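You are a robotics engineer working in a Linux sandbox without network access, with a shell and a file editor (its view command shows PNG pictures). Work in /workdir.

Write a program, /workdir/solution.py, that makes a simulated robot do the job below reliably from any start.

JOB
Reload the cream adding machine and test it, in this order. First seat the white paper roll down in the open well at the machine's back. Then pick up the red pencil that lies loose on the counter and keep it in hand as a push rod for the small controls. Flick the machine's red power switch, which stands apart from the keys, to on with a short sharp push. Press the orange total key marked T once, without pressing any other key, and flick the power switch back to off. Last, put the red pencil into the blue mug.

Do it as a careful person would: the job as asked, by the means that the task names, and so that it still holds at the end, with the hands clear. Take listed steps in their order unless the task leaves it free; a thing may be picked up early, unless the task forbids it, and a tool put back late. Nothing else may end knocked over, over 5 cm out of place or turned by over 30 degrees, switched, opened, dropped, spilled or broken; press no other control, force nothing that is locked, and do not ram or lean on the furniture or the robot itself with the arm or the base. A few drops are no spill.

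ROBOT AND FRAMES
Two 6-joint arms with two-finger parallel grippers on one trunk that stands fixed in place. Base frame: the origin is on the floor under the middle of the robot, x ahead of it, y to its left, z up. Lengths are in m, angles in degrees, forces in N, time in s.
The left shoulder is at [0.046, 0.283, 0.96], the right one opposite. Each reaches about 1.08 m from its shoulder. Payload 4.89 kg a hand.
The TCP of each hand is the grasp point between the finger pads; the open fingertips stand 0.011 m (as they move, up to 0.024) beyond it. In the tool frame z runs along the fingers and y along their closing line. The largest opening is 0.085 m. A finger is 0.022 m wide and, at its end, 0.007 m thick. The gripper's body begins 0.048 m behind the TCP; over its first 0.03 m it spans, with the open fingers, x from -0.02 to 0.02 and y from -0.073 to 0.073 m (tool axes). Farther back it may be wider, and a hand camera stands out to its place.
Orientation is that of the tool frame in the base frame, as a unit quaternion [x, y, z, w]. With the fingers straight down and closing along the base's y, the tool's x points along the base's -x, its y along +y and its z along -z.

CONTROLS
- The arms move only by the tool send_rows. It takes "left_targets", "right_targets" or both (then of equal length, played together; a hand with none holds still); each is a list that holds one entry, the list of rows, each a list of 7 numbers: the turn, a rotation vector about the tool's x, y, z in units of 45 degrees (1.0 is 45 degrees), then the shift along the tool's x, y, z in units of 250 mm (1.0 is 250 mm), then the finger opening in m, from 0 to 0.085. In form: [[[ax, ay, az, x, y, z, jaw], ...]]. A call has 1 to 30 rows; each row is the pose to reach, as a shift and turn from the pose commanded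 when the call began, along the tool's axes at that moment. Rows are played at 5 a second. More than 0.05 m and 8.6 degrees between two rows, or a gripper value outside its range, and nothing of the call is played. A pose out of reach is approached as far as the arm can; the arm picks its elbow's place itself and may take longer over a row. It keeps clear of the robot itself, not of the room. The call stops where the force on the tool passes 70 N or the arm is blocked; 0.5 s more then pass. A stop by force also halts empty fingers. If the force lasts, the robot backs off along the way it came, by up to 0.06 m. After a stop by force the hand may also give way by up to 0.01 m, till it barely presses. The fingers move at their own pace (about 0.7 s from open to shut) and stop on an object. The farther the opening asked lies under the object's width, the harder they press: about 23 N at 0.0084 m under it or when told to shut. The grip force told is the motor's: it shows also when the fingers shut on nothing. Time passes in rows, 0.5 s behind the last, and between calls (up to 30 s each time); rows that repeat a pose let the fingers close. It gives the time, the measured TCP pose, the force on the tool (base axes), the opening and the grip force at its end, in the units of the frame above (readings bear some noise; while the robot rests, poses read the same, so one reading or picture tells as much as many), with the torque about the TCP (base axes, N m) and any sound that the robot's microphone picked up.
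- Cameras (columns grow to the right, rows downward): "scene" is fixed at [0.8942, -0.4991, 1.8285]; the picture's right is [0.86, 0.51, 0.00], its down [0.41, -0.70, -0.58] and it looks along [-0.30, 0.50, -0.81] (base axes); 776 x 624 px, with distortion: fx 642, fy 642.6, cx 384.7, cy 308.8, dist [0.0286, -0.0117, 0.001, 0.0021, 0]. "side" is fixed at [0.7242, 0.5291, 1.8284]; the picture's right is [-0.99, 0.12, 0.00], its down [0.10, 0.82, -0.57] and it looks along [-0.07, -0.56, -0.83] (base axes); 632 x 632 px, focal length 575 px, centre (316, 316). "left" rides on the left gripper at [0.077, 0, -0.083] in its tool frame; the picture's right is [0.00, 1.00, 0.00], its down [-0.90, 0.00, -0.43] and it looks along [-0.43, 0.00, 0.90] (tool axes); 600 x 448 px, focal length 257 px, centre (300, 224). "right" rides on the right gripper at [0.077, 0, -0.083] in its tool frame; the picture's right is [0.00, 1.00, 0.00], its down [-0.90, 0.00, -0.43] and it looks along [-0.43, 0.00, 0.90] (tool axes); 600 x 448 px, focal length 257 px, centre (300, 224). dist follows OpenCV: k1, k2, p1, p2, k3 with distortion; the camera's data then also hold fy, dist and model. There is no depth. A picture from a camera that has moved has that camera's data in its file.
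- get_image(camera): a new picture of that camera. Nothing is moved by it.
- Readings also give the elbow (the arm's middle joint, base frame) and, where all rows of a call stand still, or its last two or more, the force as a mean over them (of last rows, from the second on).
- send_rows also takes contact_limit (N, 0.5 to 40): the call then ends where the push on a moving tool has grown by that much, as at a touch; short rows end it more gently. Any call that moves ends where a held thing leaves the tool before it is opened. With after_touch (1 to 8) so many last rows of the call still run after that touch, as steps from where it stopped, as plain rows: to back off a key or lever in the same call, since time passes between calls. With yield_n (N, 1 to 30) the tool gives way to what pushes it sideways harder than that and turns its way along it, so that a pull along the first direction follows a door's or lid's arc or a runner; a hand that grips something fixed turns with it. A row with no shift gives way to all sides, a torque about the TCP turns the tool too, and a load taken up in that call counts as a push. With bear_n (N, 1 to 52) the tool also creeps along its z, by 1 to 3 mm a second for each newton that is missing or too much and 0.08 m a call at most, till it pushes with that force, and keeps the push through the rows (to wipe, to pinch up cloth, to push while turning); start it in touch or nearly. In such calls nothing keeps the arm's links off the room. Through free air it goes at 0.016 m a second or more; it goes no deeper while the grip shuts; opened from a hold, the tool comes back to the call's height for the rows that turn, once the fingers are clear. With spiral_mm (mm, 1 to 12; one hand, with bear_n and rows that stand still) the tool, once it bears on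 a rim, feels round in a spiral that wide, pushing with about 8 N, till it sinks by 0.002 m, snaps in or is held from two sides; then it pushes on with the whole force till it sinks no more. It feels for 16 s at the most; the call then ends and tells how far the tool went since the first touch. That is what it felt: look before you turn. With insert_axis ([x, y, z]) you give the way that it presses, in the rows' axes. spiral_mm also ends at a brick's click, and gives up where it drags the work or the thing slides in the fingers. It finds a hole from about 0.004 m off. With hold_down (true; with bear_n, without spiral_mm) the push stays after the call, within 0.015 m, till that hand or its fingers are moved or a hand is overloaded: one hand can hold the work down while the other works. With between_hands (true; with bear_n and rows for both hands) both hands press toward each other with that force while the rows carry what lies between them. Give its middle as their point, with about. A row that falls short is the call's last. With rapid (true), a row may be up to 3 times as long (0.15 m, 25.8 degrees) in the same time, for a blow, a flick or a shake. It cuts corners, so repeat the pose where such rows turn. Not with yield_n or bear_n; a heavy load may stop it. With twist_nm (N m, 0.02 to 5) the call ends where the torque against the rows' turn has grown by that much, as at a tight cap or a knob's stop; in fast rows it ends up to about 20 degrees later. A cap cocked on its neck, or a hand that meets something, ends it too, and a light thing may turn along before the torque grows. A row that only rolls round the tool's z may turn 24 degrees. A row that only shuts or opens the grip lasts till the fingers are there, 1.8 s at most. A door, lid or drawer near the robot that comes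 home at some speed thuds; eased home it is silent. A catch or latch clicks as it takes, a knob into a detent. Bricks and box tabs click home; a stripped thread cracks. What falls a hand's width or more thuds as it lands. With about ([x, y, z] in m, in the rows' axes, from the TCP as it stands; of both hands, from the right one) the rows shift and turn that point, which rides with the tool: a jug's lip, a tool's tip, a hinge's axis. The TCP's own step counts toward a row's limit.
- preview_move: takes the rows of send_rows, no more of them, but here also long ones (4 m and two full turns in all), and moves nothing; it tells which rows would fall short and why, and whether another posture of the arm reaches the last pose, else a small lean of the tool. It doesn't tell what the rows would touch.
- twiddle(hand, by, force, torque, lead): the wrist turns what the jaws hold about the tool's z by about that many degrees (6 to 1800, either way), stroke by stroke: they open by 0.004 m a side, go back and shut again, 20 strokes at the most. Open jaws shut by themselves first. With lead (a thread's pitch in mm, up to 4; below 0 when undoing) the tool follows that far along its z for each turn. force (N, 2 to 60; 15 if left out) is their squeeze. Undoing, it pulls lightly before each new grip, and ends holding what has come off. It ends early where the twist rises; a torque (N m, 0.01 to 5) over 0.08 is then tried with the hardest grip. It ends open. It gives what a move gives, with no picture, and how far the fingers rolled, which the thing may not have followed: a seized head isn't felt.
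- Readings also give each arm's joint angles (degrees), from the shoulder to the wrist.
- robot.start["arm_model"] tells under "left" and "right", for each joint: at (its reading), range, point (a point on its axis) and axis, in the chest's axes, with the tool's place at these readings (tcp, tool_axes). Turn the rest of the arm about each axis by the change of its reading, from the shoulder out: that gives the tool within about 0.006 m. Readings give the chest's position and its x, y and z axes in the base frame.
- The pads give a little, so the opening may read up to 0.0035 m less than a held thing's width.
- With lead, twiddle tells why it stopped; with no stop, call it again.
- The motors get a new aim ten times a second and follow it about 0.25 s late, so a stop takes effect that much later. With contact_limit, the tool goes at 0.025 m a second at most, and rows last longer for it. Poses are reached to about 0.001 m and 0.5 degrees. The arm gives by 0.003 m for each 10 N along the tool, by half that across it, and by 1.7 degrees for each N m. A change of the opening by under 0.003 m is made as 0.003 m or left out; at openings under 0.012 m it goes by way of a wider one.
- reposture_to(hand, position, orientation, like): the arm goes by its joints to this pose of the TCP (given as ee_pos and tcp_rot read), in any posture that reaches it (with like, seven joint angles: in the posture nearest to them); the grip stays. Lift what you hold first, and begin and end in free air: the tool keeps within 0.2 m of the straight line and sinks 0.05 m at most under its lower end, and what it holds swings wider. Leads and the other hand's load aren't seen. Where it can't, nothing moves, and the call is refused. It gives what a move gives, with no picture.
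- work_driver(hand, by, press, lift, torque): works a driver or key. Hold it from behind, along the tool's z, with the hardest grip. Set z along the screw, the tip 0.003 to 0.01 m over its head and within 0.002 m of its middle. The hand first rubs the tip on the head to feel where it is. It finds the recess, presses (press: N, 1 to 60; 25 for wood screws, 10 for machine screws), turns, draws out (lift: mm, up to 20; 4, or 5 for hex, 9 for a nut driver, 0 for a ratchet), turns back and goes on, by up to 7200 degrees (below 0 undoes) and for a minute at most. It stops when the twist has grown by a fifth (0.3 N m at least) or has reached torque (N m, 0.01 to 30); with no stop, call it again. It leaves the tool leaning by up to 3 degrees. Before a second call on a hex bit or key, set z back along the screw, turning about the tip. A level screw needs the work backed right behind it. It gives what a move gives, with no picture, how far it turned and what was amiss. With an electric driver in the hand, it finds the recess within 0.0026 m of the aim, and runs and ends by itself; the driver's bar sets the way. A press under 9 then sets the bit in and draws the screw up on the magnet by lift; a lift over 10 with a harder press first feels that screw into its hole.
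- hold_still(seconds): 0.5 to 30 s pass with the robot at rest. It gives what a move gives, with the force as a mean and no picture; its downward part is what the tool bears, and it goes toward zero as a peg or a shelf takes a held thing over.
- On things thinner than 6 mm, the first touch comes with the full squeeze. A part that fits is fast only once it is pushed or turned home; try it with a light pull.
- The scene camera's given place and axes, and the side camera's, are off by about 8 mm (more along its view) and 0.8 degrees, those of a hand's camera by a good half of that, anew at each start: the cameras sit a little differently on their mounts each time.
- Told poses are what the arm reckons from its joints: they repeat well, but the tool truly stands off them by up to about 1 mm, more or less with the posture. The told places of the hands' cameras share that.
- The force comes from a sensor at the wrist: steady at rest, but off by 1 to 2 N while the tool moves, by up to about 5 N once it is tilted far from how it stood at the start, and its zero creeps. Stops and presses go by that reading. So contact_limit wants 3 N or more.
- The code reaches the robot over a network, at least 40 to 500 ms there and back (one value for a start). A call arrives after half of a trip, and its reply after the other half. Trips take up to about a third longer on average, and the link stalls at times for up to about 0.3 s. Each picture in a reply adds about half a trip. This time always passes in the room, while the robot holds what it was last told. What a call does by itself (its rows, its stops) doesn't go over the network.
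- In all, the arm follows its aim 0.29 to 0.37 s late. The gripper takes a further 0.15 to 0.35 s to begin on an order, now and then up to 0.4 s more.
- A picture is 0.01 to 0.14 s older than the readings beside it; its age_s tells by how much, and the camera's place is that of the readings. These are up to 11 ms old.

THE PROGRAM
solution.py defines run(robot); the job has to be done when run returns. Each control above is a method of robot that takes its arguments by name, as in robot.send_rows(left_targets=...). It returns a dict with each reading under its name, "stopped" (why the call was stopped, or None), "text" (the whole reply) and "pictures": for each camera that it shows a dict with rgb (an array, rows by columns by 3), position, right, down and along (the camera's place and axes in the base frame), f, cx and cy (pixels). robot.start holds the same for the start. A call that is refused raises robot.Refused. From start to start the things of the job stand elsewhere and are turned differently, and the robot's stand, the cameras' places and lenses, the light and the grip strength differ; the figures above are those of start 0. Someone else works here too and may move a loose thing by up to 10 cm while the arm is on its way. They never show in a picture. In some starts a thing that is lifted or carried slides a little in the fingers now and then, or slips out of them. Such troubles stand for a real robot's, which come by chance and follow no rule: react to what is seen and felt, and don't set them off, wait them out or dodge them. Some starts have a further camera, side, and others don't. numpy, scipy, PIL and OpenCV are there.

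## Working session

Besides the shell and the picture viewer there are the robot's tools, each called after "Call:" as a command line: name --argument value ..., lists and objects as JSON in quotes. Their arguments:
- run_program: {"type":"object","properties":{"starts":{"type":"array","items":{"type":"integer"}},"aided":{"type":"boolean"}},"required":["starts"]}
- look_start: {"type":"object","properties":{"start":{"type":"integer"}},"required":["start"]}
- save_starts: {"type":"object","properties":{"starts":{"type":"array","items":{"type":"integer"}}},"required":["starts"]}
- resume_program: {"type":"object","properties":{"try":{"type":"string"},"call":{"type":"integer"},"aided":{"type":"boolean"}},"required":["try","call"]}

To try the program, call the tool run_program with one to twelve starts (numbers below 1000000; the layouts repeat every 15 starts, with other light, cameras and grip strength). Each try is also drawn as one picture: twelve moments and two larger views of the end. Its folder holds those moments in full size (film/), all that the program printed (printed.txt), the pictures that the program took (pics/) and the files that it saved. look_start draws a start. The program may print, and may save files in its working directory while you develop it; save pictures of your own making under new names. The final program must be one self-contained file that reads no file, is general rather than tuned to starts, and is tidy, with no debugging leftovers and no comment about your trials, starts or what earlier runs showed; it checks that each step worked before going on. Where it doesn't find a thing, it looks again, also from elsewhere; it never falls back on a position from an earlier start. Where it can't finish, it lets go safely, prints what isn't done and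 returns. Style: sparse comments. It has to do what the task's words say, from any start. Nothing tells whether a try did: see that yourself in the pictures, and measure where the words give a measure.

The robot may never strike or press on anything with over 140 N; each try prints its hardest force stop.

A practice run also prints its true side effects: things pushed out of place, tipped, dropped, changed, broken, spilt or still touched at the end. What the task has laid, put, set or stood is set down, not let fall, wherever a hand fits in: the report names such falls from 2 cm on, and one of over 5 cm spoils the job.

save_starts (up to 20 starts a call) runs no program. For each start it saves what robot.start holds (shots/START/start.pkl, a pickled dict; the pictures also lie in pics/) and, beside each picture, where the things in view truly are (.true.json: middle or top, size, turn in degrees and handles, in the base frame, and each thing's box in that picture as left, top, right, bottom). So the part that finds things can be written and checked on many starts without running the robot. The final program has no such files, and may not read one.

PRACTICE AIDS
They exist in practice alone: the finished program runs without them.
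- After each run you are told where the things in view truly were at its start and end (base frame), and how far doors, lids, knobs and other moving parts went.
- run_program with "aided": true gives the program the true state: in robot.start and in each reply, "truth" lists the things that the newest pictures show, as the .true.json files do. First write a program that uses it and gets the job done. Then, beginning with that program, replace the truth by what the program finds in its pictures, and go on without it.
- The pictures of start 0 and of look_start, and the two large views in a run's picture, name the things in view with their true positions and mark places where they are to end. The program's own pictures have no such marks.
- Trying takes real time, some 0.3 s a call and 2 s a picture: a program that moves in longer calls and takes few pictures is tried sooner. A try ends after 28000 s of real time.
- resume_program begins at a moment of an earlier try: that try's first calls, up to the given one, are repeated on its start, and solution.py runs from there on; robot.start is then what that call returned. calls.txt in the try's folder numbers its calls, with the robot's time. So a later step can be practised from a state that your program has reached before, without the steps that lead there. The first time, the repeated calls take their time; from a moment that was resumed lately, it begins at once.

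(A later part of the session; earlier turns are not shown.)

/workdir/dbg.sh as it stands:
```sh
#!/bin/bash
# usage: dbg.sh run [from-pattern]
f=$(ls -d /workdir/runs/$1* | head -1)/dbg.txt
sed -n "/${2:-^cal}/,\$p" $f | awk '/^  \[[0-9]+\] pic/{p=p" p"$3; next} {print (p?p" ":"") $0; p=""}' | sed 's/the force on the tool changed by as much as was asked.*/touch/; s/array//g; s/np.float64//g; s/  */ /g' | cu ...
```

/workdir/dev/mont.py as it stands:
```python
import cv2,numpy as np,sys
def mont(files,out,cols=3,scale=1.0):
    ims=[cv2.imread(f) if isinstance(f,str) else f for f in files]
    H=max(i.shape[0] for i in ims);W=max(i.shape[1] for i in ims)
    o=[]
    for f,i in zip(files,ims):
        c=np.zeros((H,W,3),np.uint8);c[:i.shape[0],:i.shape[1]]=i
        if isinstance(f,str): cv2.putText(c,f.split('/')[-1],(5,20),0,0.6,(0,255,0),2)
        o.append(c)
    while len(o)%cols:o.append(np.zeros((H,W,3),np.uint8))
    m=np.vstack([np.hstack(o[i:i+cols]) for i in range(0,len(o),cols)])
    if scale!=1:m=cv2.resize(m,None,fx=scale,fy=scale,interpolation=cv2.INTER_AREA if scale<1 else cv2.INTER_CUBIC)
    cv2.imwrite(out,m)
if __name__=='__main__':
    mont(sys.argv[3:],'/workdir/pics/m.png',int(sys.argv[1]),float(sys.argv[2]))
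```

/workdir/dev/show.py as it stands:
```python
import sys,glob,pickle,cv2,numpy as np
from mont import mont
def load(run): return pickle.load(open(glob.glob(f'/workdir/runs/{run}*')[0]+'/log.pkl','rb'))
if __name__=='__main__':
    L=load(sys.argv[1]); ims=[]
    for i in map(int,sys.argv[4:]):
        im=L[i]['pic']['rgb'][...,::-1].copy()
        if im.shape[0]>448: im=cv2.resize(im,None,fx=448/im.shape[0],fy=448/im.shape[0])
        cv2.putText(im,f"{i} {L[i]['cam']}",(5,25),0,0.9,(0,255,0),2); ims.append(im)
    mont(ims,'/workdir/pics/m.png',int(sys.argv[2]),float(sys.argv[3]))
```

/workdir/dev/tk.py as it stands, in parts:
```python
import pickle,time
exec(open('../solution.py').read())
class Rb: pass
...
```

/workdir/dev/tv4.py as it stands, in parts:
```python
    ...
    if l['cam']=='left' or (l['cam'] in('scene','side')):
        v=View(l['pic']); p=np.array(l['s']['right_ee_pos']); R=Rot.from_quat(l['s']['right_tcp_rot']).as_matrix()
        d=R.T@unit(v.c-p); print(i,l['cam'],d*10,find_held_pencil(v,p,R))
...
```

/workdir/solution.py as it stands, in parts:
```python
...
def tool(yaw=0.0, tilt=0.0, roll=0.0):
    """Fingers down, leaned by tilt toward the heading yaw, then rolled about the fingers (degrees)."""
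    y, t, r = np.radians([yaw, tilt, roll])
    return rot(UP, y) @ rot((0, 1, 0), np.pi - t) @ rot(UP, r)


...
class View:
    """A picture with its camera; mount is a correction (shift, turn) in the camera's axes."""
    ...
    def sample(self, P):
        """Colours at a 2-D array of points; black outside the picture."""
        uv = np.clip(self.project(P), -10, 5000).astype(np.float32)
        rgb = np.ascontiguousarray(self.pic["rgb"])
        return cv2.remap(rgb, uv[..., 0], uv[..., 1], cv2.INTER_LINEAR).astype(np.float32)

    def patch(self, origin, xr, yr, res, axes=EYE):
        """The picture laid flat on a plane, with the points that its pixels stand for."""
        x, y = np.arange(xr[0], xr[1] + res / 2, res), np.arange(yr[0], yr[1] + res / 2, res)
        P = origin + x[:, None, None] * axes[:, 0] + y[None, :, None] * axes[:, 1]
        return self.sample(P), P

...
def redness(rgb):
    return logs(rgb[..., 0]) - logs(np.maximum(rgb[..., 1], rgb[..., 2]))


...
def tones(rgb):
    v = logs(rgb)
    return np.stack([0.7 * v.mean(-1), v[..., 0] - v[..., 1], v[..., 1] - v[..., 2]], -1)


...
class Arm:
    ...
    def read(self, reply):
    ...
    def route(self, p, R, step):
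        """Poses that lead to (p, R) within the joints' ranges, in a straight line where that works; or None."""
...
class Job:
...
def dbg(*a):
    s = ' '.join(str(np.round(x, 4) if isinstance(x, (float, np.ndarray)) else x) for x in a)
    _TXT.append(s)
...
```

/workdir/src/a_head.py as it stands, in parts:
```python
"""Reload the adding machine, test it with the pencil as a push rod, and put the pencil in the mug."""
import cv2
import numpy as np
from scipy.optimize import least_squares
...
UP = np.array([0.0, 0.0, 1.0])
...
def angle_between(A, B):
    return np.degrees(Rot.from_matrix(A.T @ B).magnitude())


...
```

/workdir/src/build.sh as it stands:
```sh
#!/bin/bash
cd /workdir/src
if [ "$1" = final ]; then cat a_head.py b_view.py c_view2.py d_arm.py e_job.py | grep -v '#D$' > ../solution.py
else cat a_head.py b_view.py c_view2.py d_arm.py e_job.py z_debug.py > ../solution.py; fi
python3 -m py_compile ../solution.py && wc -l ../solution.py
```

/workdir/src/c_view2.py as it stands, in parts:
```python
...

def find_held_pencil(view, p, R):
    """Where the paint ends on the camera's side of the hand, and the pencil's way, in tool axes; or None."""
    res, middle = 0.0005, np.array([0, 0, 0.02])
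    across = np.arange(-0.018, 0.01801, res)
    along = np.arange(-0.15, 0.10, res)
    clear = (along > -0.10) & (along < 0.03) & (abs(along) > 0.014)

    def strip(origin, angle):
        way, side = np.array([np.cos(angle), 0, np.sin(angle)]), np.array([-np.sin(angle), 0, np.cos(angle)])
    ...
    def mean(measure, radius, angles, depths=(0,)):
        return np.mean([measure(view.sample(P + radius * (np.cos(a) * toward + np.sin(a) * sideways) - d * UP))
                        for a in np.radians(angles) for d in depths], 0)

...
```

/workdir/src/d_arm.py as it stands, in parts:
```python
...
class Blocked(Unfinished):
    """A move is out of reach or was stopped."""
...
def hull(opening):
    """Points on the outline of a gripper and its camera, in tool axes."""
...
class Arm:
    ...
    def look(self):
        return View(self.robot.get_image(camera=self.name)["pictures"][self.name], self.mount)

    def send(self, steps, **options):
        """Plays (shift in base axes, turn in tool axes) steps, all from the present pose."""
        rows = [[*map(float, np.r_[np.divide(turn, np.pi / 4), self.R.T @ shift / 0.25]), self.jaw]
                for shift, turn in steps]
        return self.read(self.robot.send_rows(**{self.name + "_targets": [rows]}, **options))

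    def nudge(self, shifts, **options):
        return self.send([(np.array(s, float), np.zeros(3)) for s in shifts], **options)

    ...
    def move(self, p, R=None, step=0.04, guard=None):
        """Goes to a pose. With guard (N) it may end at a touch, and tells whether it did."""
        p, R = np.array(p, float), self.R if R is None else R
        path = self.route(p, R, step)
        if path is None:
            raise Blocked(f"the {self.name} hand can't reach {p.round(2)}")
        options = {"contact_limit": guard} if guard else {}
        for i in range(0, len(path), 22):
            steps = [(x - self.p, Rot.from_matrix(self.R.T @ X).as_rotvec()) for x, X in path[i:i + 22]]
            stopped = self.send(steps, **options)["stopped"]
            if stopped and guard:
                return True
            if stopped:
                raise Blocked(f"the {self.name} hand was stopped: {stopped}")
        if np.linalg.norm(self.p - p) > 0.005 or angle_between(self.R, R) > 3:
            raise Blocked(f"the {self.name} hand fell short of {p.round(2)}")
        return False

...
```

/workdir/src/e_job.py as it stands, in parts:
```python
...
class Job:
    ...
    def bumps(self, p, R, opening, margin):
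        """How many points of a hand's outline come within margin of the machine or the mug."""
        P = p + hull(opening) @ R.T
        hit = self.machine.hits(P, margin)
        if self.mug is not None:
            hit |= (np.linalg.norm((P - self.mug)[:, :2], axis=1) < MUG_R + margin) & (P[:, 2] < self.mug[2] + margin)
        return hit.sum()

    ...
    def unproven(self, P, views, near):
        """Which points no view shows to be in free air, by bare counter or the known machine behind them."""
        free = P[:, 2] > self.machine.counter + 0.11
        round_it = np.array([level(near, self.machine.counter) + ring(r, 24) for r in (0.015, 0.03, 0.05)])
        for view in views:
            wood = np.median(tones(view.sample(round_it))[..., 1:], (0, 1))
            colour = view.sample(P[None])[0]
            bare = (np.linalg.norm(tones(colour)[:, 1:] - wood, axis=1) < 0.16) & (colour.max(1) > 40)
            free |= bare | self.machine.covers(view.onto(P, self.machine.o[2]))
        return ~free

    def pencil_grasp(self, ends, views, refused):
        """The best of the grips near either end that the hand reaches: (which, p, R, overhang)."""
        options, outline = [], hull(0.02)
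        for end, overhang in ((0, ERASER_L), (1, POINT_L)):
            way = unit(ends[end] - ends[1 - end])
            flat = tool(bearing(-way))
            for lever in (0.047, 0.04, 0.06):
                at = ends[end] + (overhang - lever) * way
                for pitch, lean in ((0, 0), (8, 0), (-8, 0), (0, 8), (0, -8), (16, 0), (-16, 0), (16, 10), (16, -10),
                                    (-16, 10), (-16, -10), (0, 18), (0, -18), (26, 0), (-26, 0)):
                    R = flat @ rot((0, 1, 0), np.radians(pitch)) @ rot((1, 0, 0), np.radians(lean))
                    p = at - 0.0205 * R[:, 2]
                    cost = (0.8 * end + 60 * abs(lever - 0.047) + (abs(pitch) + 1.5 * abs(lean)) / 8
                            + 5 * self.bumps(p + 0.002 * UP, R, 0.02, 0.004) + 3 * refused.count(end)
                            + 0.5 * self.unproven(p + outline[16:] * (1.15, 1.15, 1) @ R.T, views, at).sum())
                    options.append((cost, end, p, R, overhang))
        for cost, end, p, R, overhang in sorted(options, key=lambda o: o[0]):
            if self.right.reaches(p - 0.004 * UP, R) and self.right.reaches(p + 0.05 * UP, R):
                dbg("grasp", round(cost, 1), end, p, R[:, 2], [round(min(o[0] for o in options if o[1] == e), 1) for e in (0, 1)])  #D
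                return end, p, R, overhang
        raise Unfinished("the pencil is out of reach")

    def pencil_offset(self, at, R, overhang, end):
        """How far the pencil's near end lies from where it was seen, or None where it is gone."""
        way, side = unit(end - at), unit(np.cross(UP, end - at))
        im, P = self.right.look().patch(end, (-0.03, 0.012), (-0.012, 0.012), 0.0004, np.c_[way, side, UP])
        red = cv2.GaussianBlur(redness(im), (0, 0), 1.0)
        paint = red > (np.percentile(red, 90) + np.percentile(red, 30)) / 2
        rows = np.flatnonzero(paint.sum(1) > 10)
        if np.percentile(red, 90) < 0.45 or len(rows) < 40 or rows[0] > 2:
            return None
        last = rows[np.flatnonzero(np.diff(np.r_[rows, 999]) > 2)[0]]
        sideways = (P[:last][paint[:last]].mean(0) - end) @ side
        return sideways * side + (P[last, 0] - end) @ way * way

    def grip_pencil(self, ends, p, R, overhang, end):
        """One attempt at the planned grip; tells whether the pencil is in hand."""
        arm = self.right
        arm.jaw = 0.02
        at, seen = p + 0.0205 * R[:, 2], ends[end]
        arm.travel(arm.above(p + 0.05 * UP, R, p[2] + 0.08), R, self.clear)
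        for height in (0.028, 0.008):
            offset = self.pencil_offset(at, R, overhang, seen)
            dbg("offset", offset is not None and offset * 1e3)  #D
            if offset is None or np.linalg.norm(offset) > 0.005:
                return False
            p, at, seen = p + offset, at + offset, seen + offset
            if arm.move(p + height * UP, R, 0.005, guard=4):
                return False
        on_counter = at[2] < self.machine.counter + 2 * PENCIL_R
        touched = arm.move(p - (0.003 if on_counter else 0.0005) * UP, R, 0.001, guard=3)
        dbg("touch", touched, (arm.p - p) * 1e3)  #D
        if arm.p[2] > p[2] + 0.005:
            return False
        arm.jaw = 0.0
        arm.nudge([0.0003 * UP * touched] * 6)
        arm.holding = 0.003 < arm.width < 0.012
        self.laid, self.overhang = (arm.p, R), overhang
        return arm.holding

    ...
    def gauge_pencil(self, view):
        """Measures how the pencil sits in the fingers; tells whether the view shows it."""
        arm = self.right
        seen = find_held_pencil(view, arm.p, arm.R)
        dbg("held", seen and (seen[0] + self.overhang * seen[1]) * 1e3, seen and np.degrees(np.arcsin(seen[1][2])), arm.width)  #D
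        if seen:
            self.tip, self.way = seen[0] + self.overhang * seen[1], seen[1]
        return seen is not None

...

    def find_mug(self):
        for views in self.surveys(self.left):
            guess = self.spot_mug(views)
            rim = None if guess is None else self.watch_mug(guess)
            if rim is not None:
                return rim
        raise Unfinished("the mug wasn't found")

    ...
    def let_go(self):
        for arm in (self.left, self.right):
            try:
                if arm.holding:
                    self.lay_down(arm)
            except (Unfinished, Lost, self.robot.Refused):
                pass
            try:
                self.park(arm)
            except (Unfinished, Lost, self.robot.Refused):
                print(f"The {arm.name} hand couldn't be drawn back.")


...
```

```bash
cd /workdir; ./dbg.sh 011_start0 "^flick" | grep -v follow; echo; ./dbg.sh 011_start5 | grep -v follow
```

```text
flick 1
 p29 switch 0.9667
== press the total key
held [48.0212 0. 19.2478] 0.0637 0.0082
held [49.4837 0. 19.1111] -0.3457 0.0082
held [49.999 0. 19.2387] -0.3469 0.0082
key 0 0.2 3.3
key 0 -0.3 2.1
key 0 1.3 1.8
key 0 2.1 0.5
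 [112 t=190.2] None ['heard: click']
key 1 2.4 -0.1
key 1 2.6 -1.1
== switch off
 p33 switch 0.9892
held [48.9951 0. 19.6094] -0.2596 0.0082
held [48.4972 0. 19.6276] -0.3515 0.0082
 [122 t=201.2] None ['heard: click']
flick 3
 p36 switch 0.0069
== put the pencil into the mug
 p37 p38 p39 mug 0.82 [ 0.6735 -0.3232 0.9751]
 p40 held [48.9981 0. 18.9075] -0.508 0.0074
mug 0.8 [ 0.6723 -0.3243 0.9751]
 [135 t=226.0] stopped in row 12 (right hand): touch
stow True [-0.1002 0.2651 0.0152]
 p41 mug 0.83 [ 0.6708 -0.3273 0.9751]
 p42 in mug 0.9724715
time {'send_rows': 398, 'get_image': 33} cpu 19

cal [ 0.7423 0.0969 0.9183 -0.0005] [-4.293 0.1709 1.9749 -2.1141 0.1598 4.9138] [-0.1221 -2.7474 2.1245 -2.6981 12.0817 -2.3468] 0.4535
== seat the roll
 p8 p9 p10 core 1.08 (([0.6945, 0.3235, 0.9353]), (0.9745203836930443))
 p11 core 1.15 (([0.6934, 0.3243, 0.9353]), (0.9739208633093517))
roll top [0.6933 0.3242 0.9379] 0.0002
 p13 approach [ 0.3398 -0.0816 0. ] 0.9742
 p14 approach [ 0.0855 -0.0594 0. ] 0.9802
 p16 in hand [-0.6807 -0.4218 1.9037] 0.9808
 p17 in hand [-0.149 -0.4988 -0.8759] 1.006
 [64 t=127.3] stopped in row 6 (left hand): touch
down 0 [216.2572 24.2186 -23.4956] [-1. 0.5 2.2]
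 p19 core 0.99 (([0.9596, 0.1202, 0.9513]), (0.9685251798561139))
 p20 core 1.25 (([0.9586, 0.1214, 0.9513]), (0.9754196642685837))
roll top [0.9585 0.1211 0.9531] 0.0004
== switch on
 p21 p22 p23 p24 pencil [ 0.6134 -0.0321 0.8851 0.6347 0.1104 0.8856] [0.4427 0.5347] 0.1442
grasp 3.3 1 [0.6192 0.0016 0.9025] [ 0. 0. -1.] [(3.4), (3.3)]
 p25 offset [-0.3395 1.6689 -0. ]
 p26 offset [0.6471 0.3073 0. ]
 [88 t=173.8] stopped in row 11 (right hand): touch
touch True [-0.504 0.1276 1.1273]
held [84.0291 0. 20.4471] -0.5557 0.008
 [99 t=202.6] stopped in row 22 (right hand): touch
 p28 p29 p30 p31 pencil [ 0.6129 -0.0327 0.8852 0.6348 0.1103 0.8853] [0.2621 0.3047] 0.1447
grasp 2.8 1 [0.6191 0.0011 0.9025] [ 0. 0. -1.] [(3.4), (2.8)]
 p32 offset [-0.1712 1.6448 -0. ]
 p33 offset [ 0.1599 -0.0244 0. ]
 [117 t=239.1] stopped in row 10 (right hand): touch
touch True [ 0.0589 -0.1213 1.1273]
held [83.534 0. 21.4146] 0.075 0.008
 [128 t=267.6] stopped in row 22 (right hand): touch
 p35 p36 p37 p38 pencil [ 0.6141 -0.0329 0.8848 0.6358 0.1102 0.8849] [0.4578 0.4825] 0.1448
grasp 2.8 1 [0.6199 0.0009 0.9025] [ 0. 0. -1.] [(3.4), (2.8)]
 p39 offset [-0.0842 1.2265 -0. ]
 p40 offset [ 0.1549 -0.0235 0. ]
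 [146 t=302.2] stopped in row 10 (right hand): touch
touch True [ 0.1639 -0.3696 1.0273]
held [84.5203 0. 20.6382] -0.095 0.008
 [157 t=330.9] stopped in row 22 (right hand): touch
 p42 p43 p44 p45 pencil [ 0.6143 -0.0334 0.8853 0.6355 0.1095 0.8854] [0.2064 0.1944] 0.1444
grasp 3.4 0 [0.6386 0.08 0.9015] [-0.3057 0.0454 -0.9511] [(3.4), (3.7)]
 p46 offset [-1.1126 -3.0699 0. ]
 p47 offset [-0.0653 -0.3947 0. ]
 [175 t=367.6] stopped in row 6 (right hand): touch
touch True [ 0.301 -0.1167 5.8306]
 p48 p49 pencil [ 0.6143 -0.0333 0.8852 0.6357 0.1101 0.8847] [0.3913 0.3504] 0.145
grasp 4.7 1 [ 0.6191 -0.0065 0.9025] [ 0. 0. -1.] [(8.0), (4.7)]
 p50 offset [-0.239 1.6529 -0. ]
 p51 offset [0.1737 0.3786 0. ]
 [190 t=396.9] stopped in row 11 (right hand): touch
touch True [0.0606 0.1668 1.2273]
held [84.0269 0. 20.8669] -0.112 0.008
 [201 t=425.6] stopped in row 22 (right hand): touch
 p53 p54 p55 p56 pencil [ 0.6151 -0.0336 0.8854 0.636 0.1096 0.8851] [0.3144 0.2795] 0.1447
grasp 3.4 0 [0.6389 0.0799 0.9015] [-0.3058 0.0443 -0.9511] [(3.4), (3.8)]
 p57 offset [-1.1138 -3.072 0. ]
 p58 offset [-0.245 -0.3687 0. ]
 [219 t=460.2] stopped in row 6 (right hand): touch
touch True [ 1.0595 -0.1035 5.5306]
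 p59 p60 pencil [ 0.615 -0.0335 0.8846 0.6357 0.1098 0.8848] [0.3844 0.3635] 0.1448
grasp 5.2 1 [ 0.6199 -0.0037 0.9023] [-0.02 -0.1377 -0.9903] [(8.4), (5.2)]
 p61 offset [-0.2122 1.2434 -0. ]
 p62 offset [ 0.1396 -0.0203 0. ]
 [234 t=489.0] stopped in row 9 (right hand): touch
touch True [ 0.0705 -0.2792 2.6268]
held [40.2543 0. 30.4818] 9.2686 0.0072
held [65.6989 0. 34.1394] 8.8061 0.0072
held [91.3944 0. 38.071 ] 8.9232 0.0072
 [251 t=525.2] stopped in row 22 (right hand): touch
time {'send_rows': 930, 'get_image': 65} cpu 22
```

```bash
cd /workdir; grep -n "^follow" runs/011_start5/dbg.txt | head -7; tail -4 runs/011_start0/calls.txt; cd dev; python3 - <<'E'
from show import *
exec(open('../solution.py').read())
L=load('011_start5'); ims=[]
mount=np.array([-4.293,0.1709,1.9749,-2.1141,0.1598,4.9138])/1e3
for i in (27,63):
    l=L[i]; v=View(l['pic'],mount); p=np.array(l['s']['right_ee_pos']); R=Rot.from_quat(l['s']['right_tcp_rot']).as_matrix()
    ims.append(l['pic']['rgb'][...,::-1].copy())
    im,P=v.patch(p,(-0.05,0.07),(-0.15,0.11),0.0004,R[:,[2,0,1]]); ims.append(im[...,::-1].astype(np.uint8))
mont(ims,'/workdir/pics/m.png',2,1)
E
```

```text
28:follow [-0.3394  0.5658  0.     -0.9576]
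34:follow [-0.2941  0.2079  0.     -0.9554]
42:follow [-0.0884 -0.1112  0.     -0.003 ]
62:follow [ 0.0682 -0.5883  0.     -1.2071]
78:follow [ 0.1923 -0.3545  0.      0.7074]
94:follow [ 0.0481 -0.319   0.     -0.4063]
120:follow [ 0.2131 -0.4277  0.     -0.3888]
140 236.7 s send_rows
141 236.8 s get_image
142 237.0 s get_image
143 241.0 s send_rows
```

View /workdir/pics/m.png

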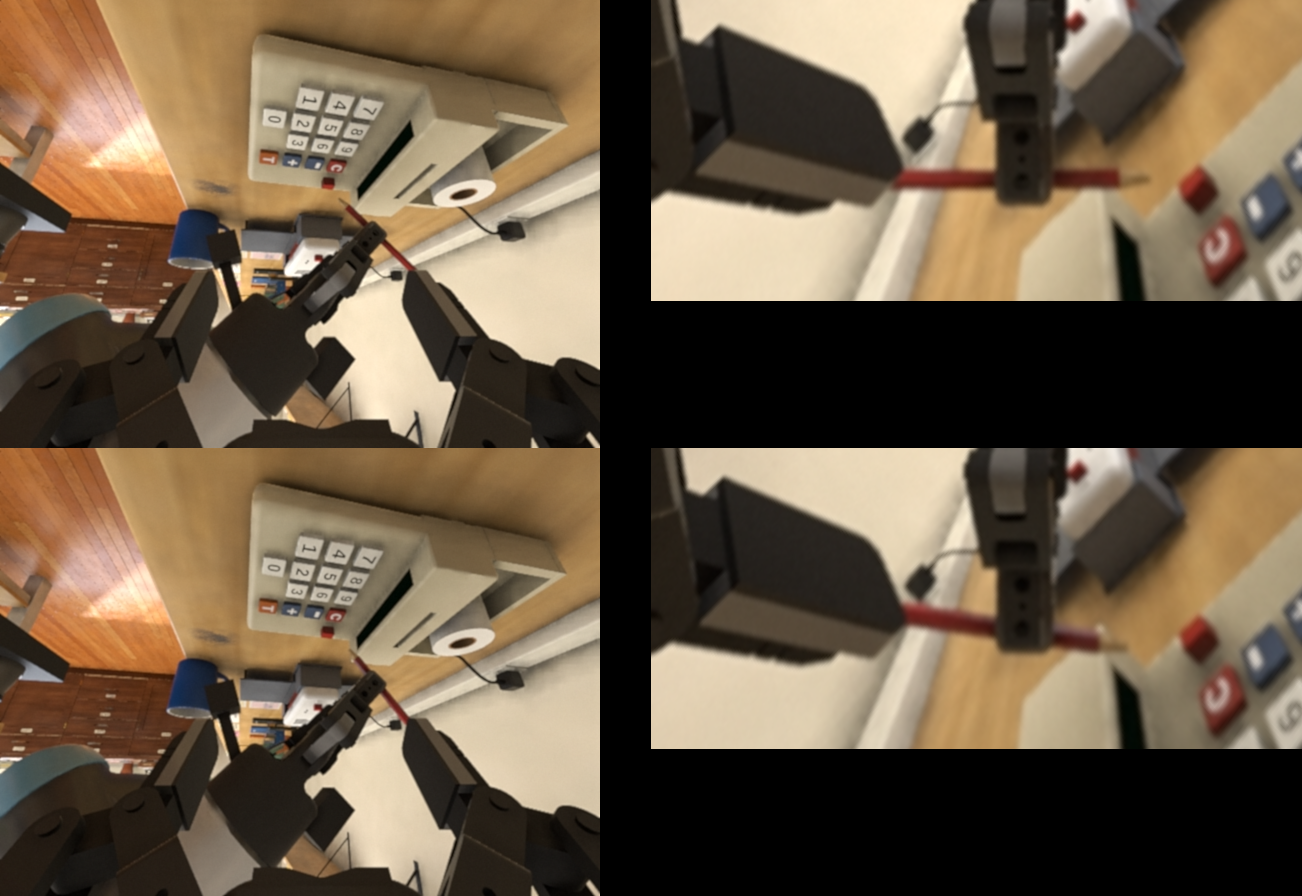

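View /workdir/runs/011_start0/film.png

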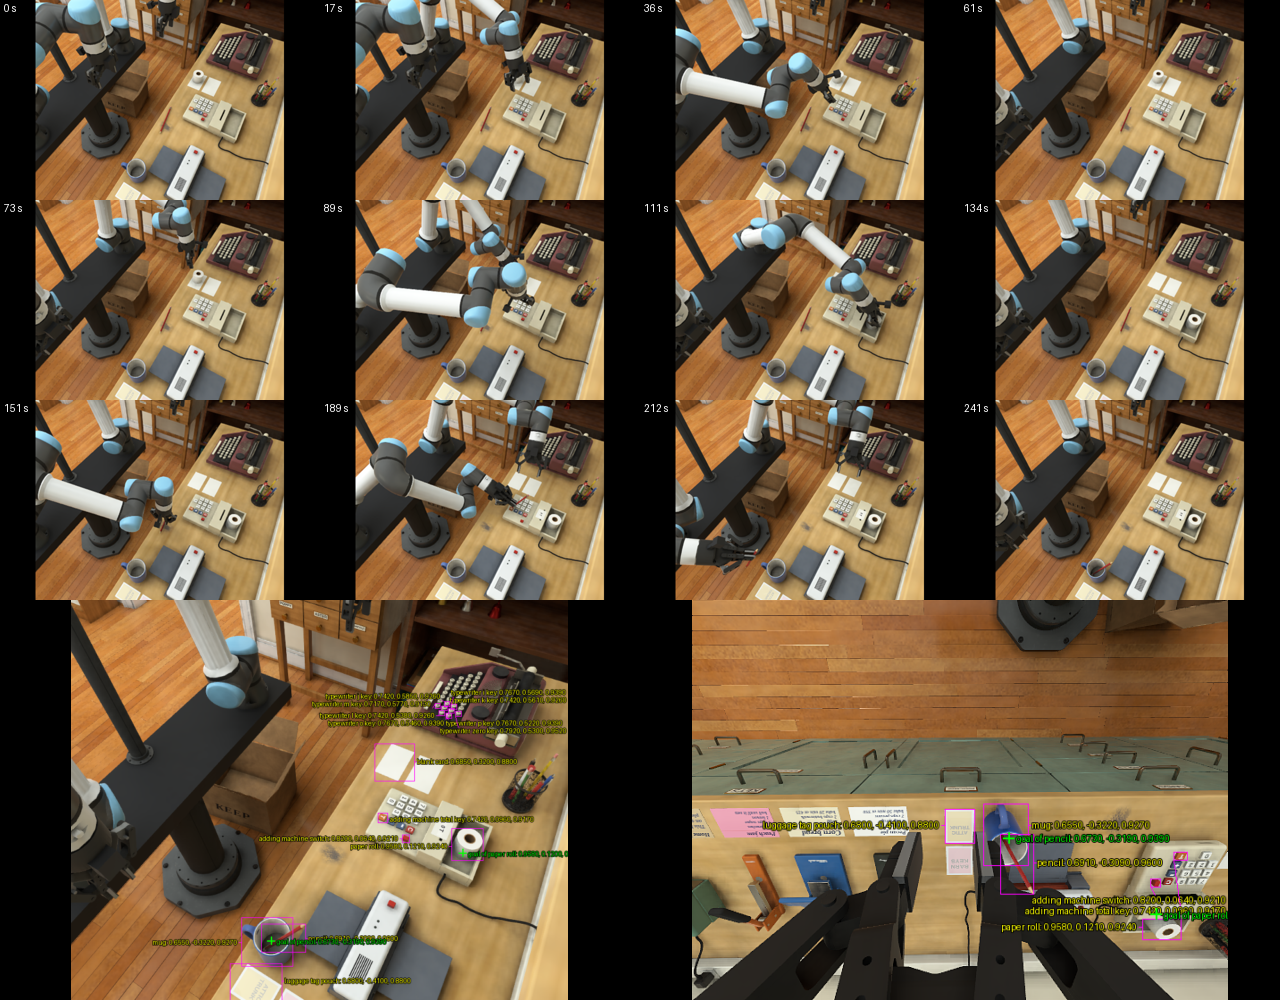

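```bash
cd /workdir/dev; python3 - <<'E'
from show import *
exec(open('../solution.py').read())
L=load('011_start0')
class Rb: pass
rb=Rb(); rb.start=pickle.load(open('../shots/0/start.pkl','rb'))
J=Job(rb); s=L[-1]['s']; a=J.left; a.read(s); print(a.p,np.degrees(a.q),a.rest)
path=a.route(a.rest,tool(),0.04); print(path and len(path))
E
tail -3 ../runs/011_start0/dbg.txt
```

```text
[ 0.6342 -0.1786  1.1553] [ 30.5  31.4  59.6 115.9  67.9 -39.5] [0.48   0.42   1.2341]
16
  [142] pic 42 left
in mug 0.9724715
time {'send_rows': 398, 'get_image': 33} cpu 19
```

```bash
cd /workdir/src; python3 - <<'E'
s=open('c_view2.py').read()
a=s.index("def find_held_pencil"); b=s.index("def find_mug")
s=s[:a]+'''def find_held_pencil(beside, own, p, R):
    """Where the paint ends on the camera's side of the hand, and the pencil's way, in tool axes; or None."""
    res, middle = 0.0005, np.array([0, 0, 0.02])
    across = np.arange(-0.018, 0.01801, res)
    along = np.arange(-0.13, 0.10, res)
    clear = (along > -0.07) & (along < 0.03) & (abs(along) > 0.014)

    def strip(origin, angle):
        way, side = np.array([np.cos(angle), 0, np.sin(angle)]), np.array([-np.sin(angle), 0, np.cos(angle)])
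        P = origin + along[:, None, None] * way + across[None, :, None] * side
        red = cv2.GaussianBlur(redness(beside.sample(p + P @ R.T)), (0, 0), 1.5)
        ridge = red - np.maximum(np.roll(red, 14, 1), np.roll(red, -14, 1))
        return red, np.clip(ridge, 0, 0.5), way, side

    def support(angle):
        return strip(middle, angle)[1][clear, 14:-14].mean(0)

    angle = max(np.radians(np.arange(-60, 61, 1.5)), key=lambda a: support(a).max())
    if support(angle).max() < 0.12:
        return None
    origin = middle + across[14 + support(angle).argmax()] * strip(middle, angle)[3]
    near, end = abs(across) < 0.006, 0.03
    for _ in range(3):
        _, ridge, way, side = strip(origin, angle)
        weight = ridge[:, near] ** 2
        good = (ridge[:, near].max(1) > 0.25) & (along < end)
        if good.sum() * res < 0.025:
            return None
        offset = weight[good] @ across[near] / weight[good].sum(1)
        x = least_squares(lambda x: x[0] + x[1] * along[good] - offset, [0, 0], loss="cauchy", f_scale=0.0004).x
        origin, angle = origin + x[0] * side, angle + x[1]
        red, _, way, side = strip(origin, angle)
        back = origin + along[:, None, None] * way - 0.003 * side + np.arange(-2, 3)[:, None] * (0, 0.001, 0)
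        red = np.maximum(red[:, abs(across) < 0.002].max(1),
                         cv2.GaussianBlur(redness(own.sample(p + back @ R.T)), (0, 0), 1.0).max(1))
        paint = np.median(red[clear & (along < 0.015)])
        bare = np.convolve(red < 0.1 + 0.45 * paint, np.ones(3), "same") == 3
        past = np.flatnonzero(bare & (along > 0.012))
        if paint < 0.4 or not len(past):
            return None
        end = along[past[0] - 1]
    return origin + end * way, way


'''+s[b:]
open('c_view2.py','w').write(s)

s=open('d_arm.py').read()
s=s.replace("""        options = {"contact_limit": guard} if guard else {}
        for i""","""        options = {"contact_limit": guard} if guard else {}
        path += path[-1:] * (len(path) > 1 and step > 0.015)
        for i""")
s=s.replace("""        if np.linalg.norm(self.p - p) > 0.005 or angle_between(self.R, R) > 3:
            raise Blocked(f"the {self.name} hand fell short of {p.round(2)}")
""","""        if np.linalg.norm(self.p - p) > 0.0025 or angle_between(self.R, R) > 1:
            dbg("settle", (self.p - p) * 1e3, angle_between(self.R, R))  #D
            self.nudge([(0, 0, 0)] * 2)
        if np.linalg.norm(self.p - p) > 0.007 or angle_between(self.R, R) > 3:
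            raise Blocked(f"the {self.name} hand fell short of {p.round(2)}")
""")
s=s.replace("""        for i in range(0, len(path), 22):
            steps = [(x - self.p, Rot.from_matrix(self.R.T @ X).as_rotvec()) for x, X in path[i:i + 22]]
            stopped = self.send(steps, **options)["stopped"]
""","""        p0, R0 = self.p, self.R
        for i in range(0, len(path), 25):
            steps = [(x - p0, Rot.from_matrix(R0.T @ X).as_rotvec()) for x, X in path[i:i + 25]]
            reply = self.send(steps, **options)
            p0, R0 = self.p, self.R
            stopped = reply["stopped"]
""") if False else s
open('d_arm.py','w').write(s)

s=open('e_job.py').read()
s=s.replace("find_held_pencil(view, arm.p, arm.R)","find_held_pencil(view, arm.look(), arm.p, arm.R)")
s=s.replace("""            bare = (np.linalg.norm(tones(colour)[:, 1:] - wood, axis=1) < 0.16) & (colour.max(1) > 40)
""","""            bare = (tones(colour)[:, 1:] > wood - (0.1, 0.15)).all(1) & (colour.max(1) > 40)
""")
s=s.replace("""                    p = at - 0.0205 * R[:, 2]
                    cost = (0.8 * end + 60 * abs(lever - 0.047) + (abs(pitch) + 1.5 * abs(lean)) / 8
                            + 5 * self.bumps(p + 0.002 * UP, R, 0.02, 0.004) + 3 * refused.count(end)
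                            + 0.5 * self.unproven(p + outline[16:] * (1.15, 1.15, 1) @ R.T, views, at).sum())
                    options.append((cost, end, p, R, overhang))
        for cost, end, p, R, overhang in sorted(options, key=lambda o: o[0]):
""","""                    p = at - 0.0205 * R[:, 2]
                    p[2] = max(p[2], self.machine.counter - (corners @ R.T)[:, 2].min())
                    cost = (0.8 * end + 60 * abs(lever - 0.047) + 0.2 * abs(pitch) + 0.5 * abs(lean)
                            + 5 * self.bumps(p + 0.002 * UP, R, 0.02, 0.004) + 3 * refused.count(end)
                            + 0.4 * self.unproven(p + outline[16:] * (1.15, 1.15, 1) @ R.T, views, at).sum())
                    options.append((cost, end, p, R, overhang))
        for cost, end, p, R, overhang in sorted(options, key=lambda o: o[0]):
""")
s=s.replace("""        options, outline = [], hull(0.02)
""","""        options, outline = [], hull(0.02)
        corners = np.array([(x, y, 0.024) for x in (-0.01, 0.01) for y in (-0.015, 0.015)])
""")
s=s.replace("""((0, 0), (8, 0), (-8, 0), (0, 8), (0, -8), (16, 0), (-16, 0), (16, 10), (16, -10),
                                    (-16, 10), (-16, -10), (0, 18), (0, -18), (26, 0), (-26, 0)):""","""product((0, 6, -6, 12, -12, 20, -20), (0, 5, -5, 10, -10)):""")
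s=s.replace("""    def pencil_offset(self, at, R, overhang, end):
        \"\"\"How far the pencil's near end lies from where it was seen, or None where it is gone.\"\"\"
""","""    def pencil_offset(self, at, end):
        \"\"\"How far sideways the pencil's near end lies from where it was seen, or None where it is gone.\"\"\"
""")
s=s.replace("""        sideways = (P[:last][paint[:last]].mean(0) - end) @ side
        return sideways * side + (P[last, 0] - end) @ way * way
""","""        sideways = (P[:last + 1][paint[:last + 1]].mean(0) - end) @ side
        return sideways * side if abs((P[last, 0] - end) @ way) < 0.008 and abs(sideways) < 0.005 else None
""")
s=s.replace("self.pencil_offset(at, R, overhang, seen)","self.pencil_offset(at, seen)").replace("if offset is None or np.linalg.norm(offset) > 0.005:","if offset is None:")
s=s.replace("(0.003 if on_counter else 0.0005)","(0.005 if on_counter else 0.0005)")
s=s.replace("""            except (Unfinished, Lost, self.robot.Refused):
                print(f"The {arm.name} hand couldn't be drawn back.")""","""            except (Unfinished, Lost, self.robot.Refused) as trouble:
                print(f"The {arm.name} hand isn't drawn back: {trouble}")""")
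open('e_job.py','w').write(s)
s=open('a_head.py').read()
s=s.replace("import cv2\n","from itertools import product\n\nimport cv2\n")
open('a_head.py','w').write(s)
E
./build.sh; cd ../dev; python3 - <<'E'
from show import *
exec(open('../solution.py').read())
L=load('011_start5')
mount=np.array([-4.293,0.1709,1.9749,-2.1141,0.1598,4.9138])/1e3
for i in (27,34,41,63,64,65):
    l=L[i]; v=View(l['pic'],mount); p=np.array(l['s']['right_ee_pos']); R=Rot.from_quat(l['s']['right_tcp_rot']).as_matrix()
    print(find_held_pencil(v,v,p,R))
E
```

```text
1257 ../solution.py
(array([0.0375, 0.    , 0.0208]), array([ 0.9999,  0.    , -0.0111]))
(array([0.037 , 0.    , 0.0213]), array([1.    , 0.    , 0.0003]))
(array([0.0115, 0.    , 0.0212]), array([1.    , 0.    , 0.0089]))
(array([0.0284, 0.    , 0.0285]), array([0.9872, 0.    , 0.1594]))
(array([0.0108, 0.    , 0.0253]), array([0.9889, 0.    , 0.1488]))
(array([0.0109, 0.    , 0.0253]), array([0.9882, 0.    , 0.1531]))
```

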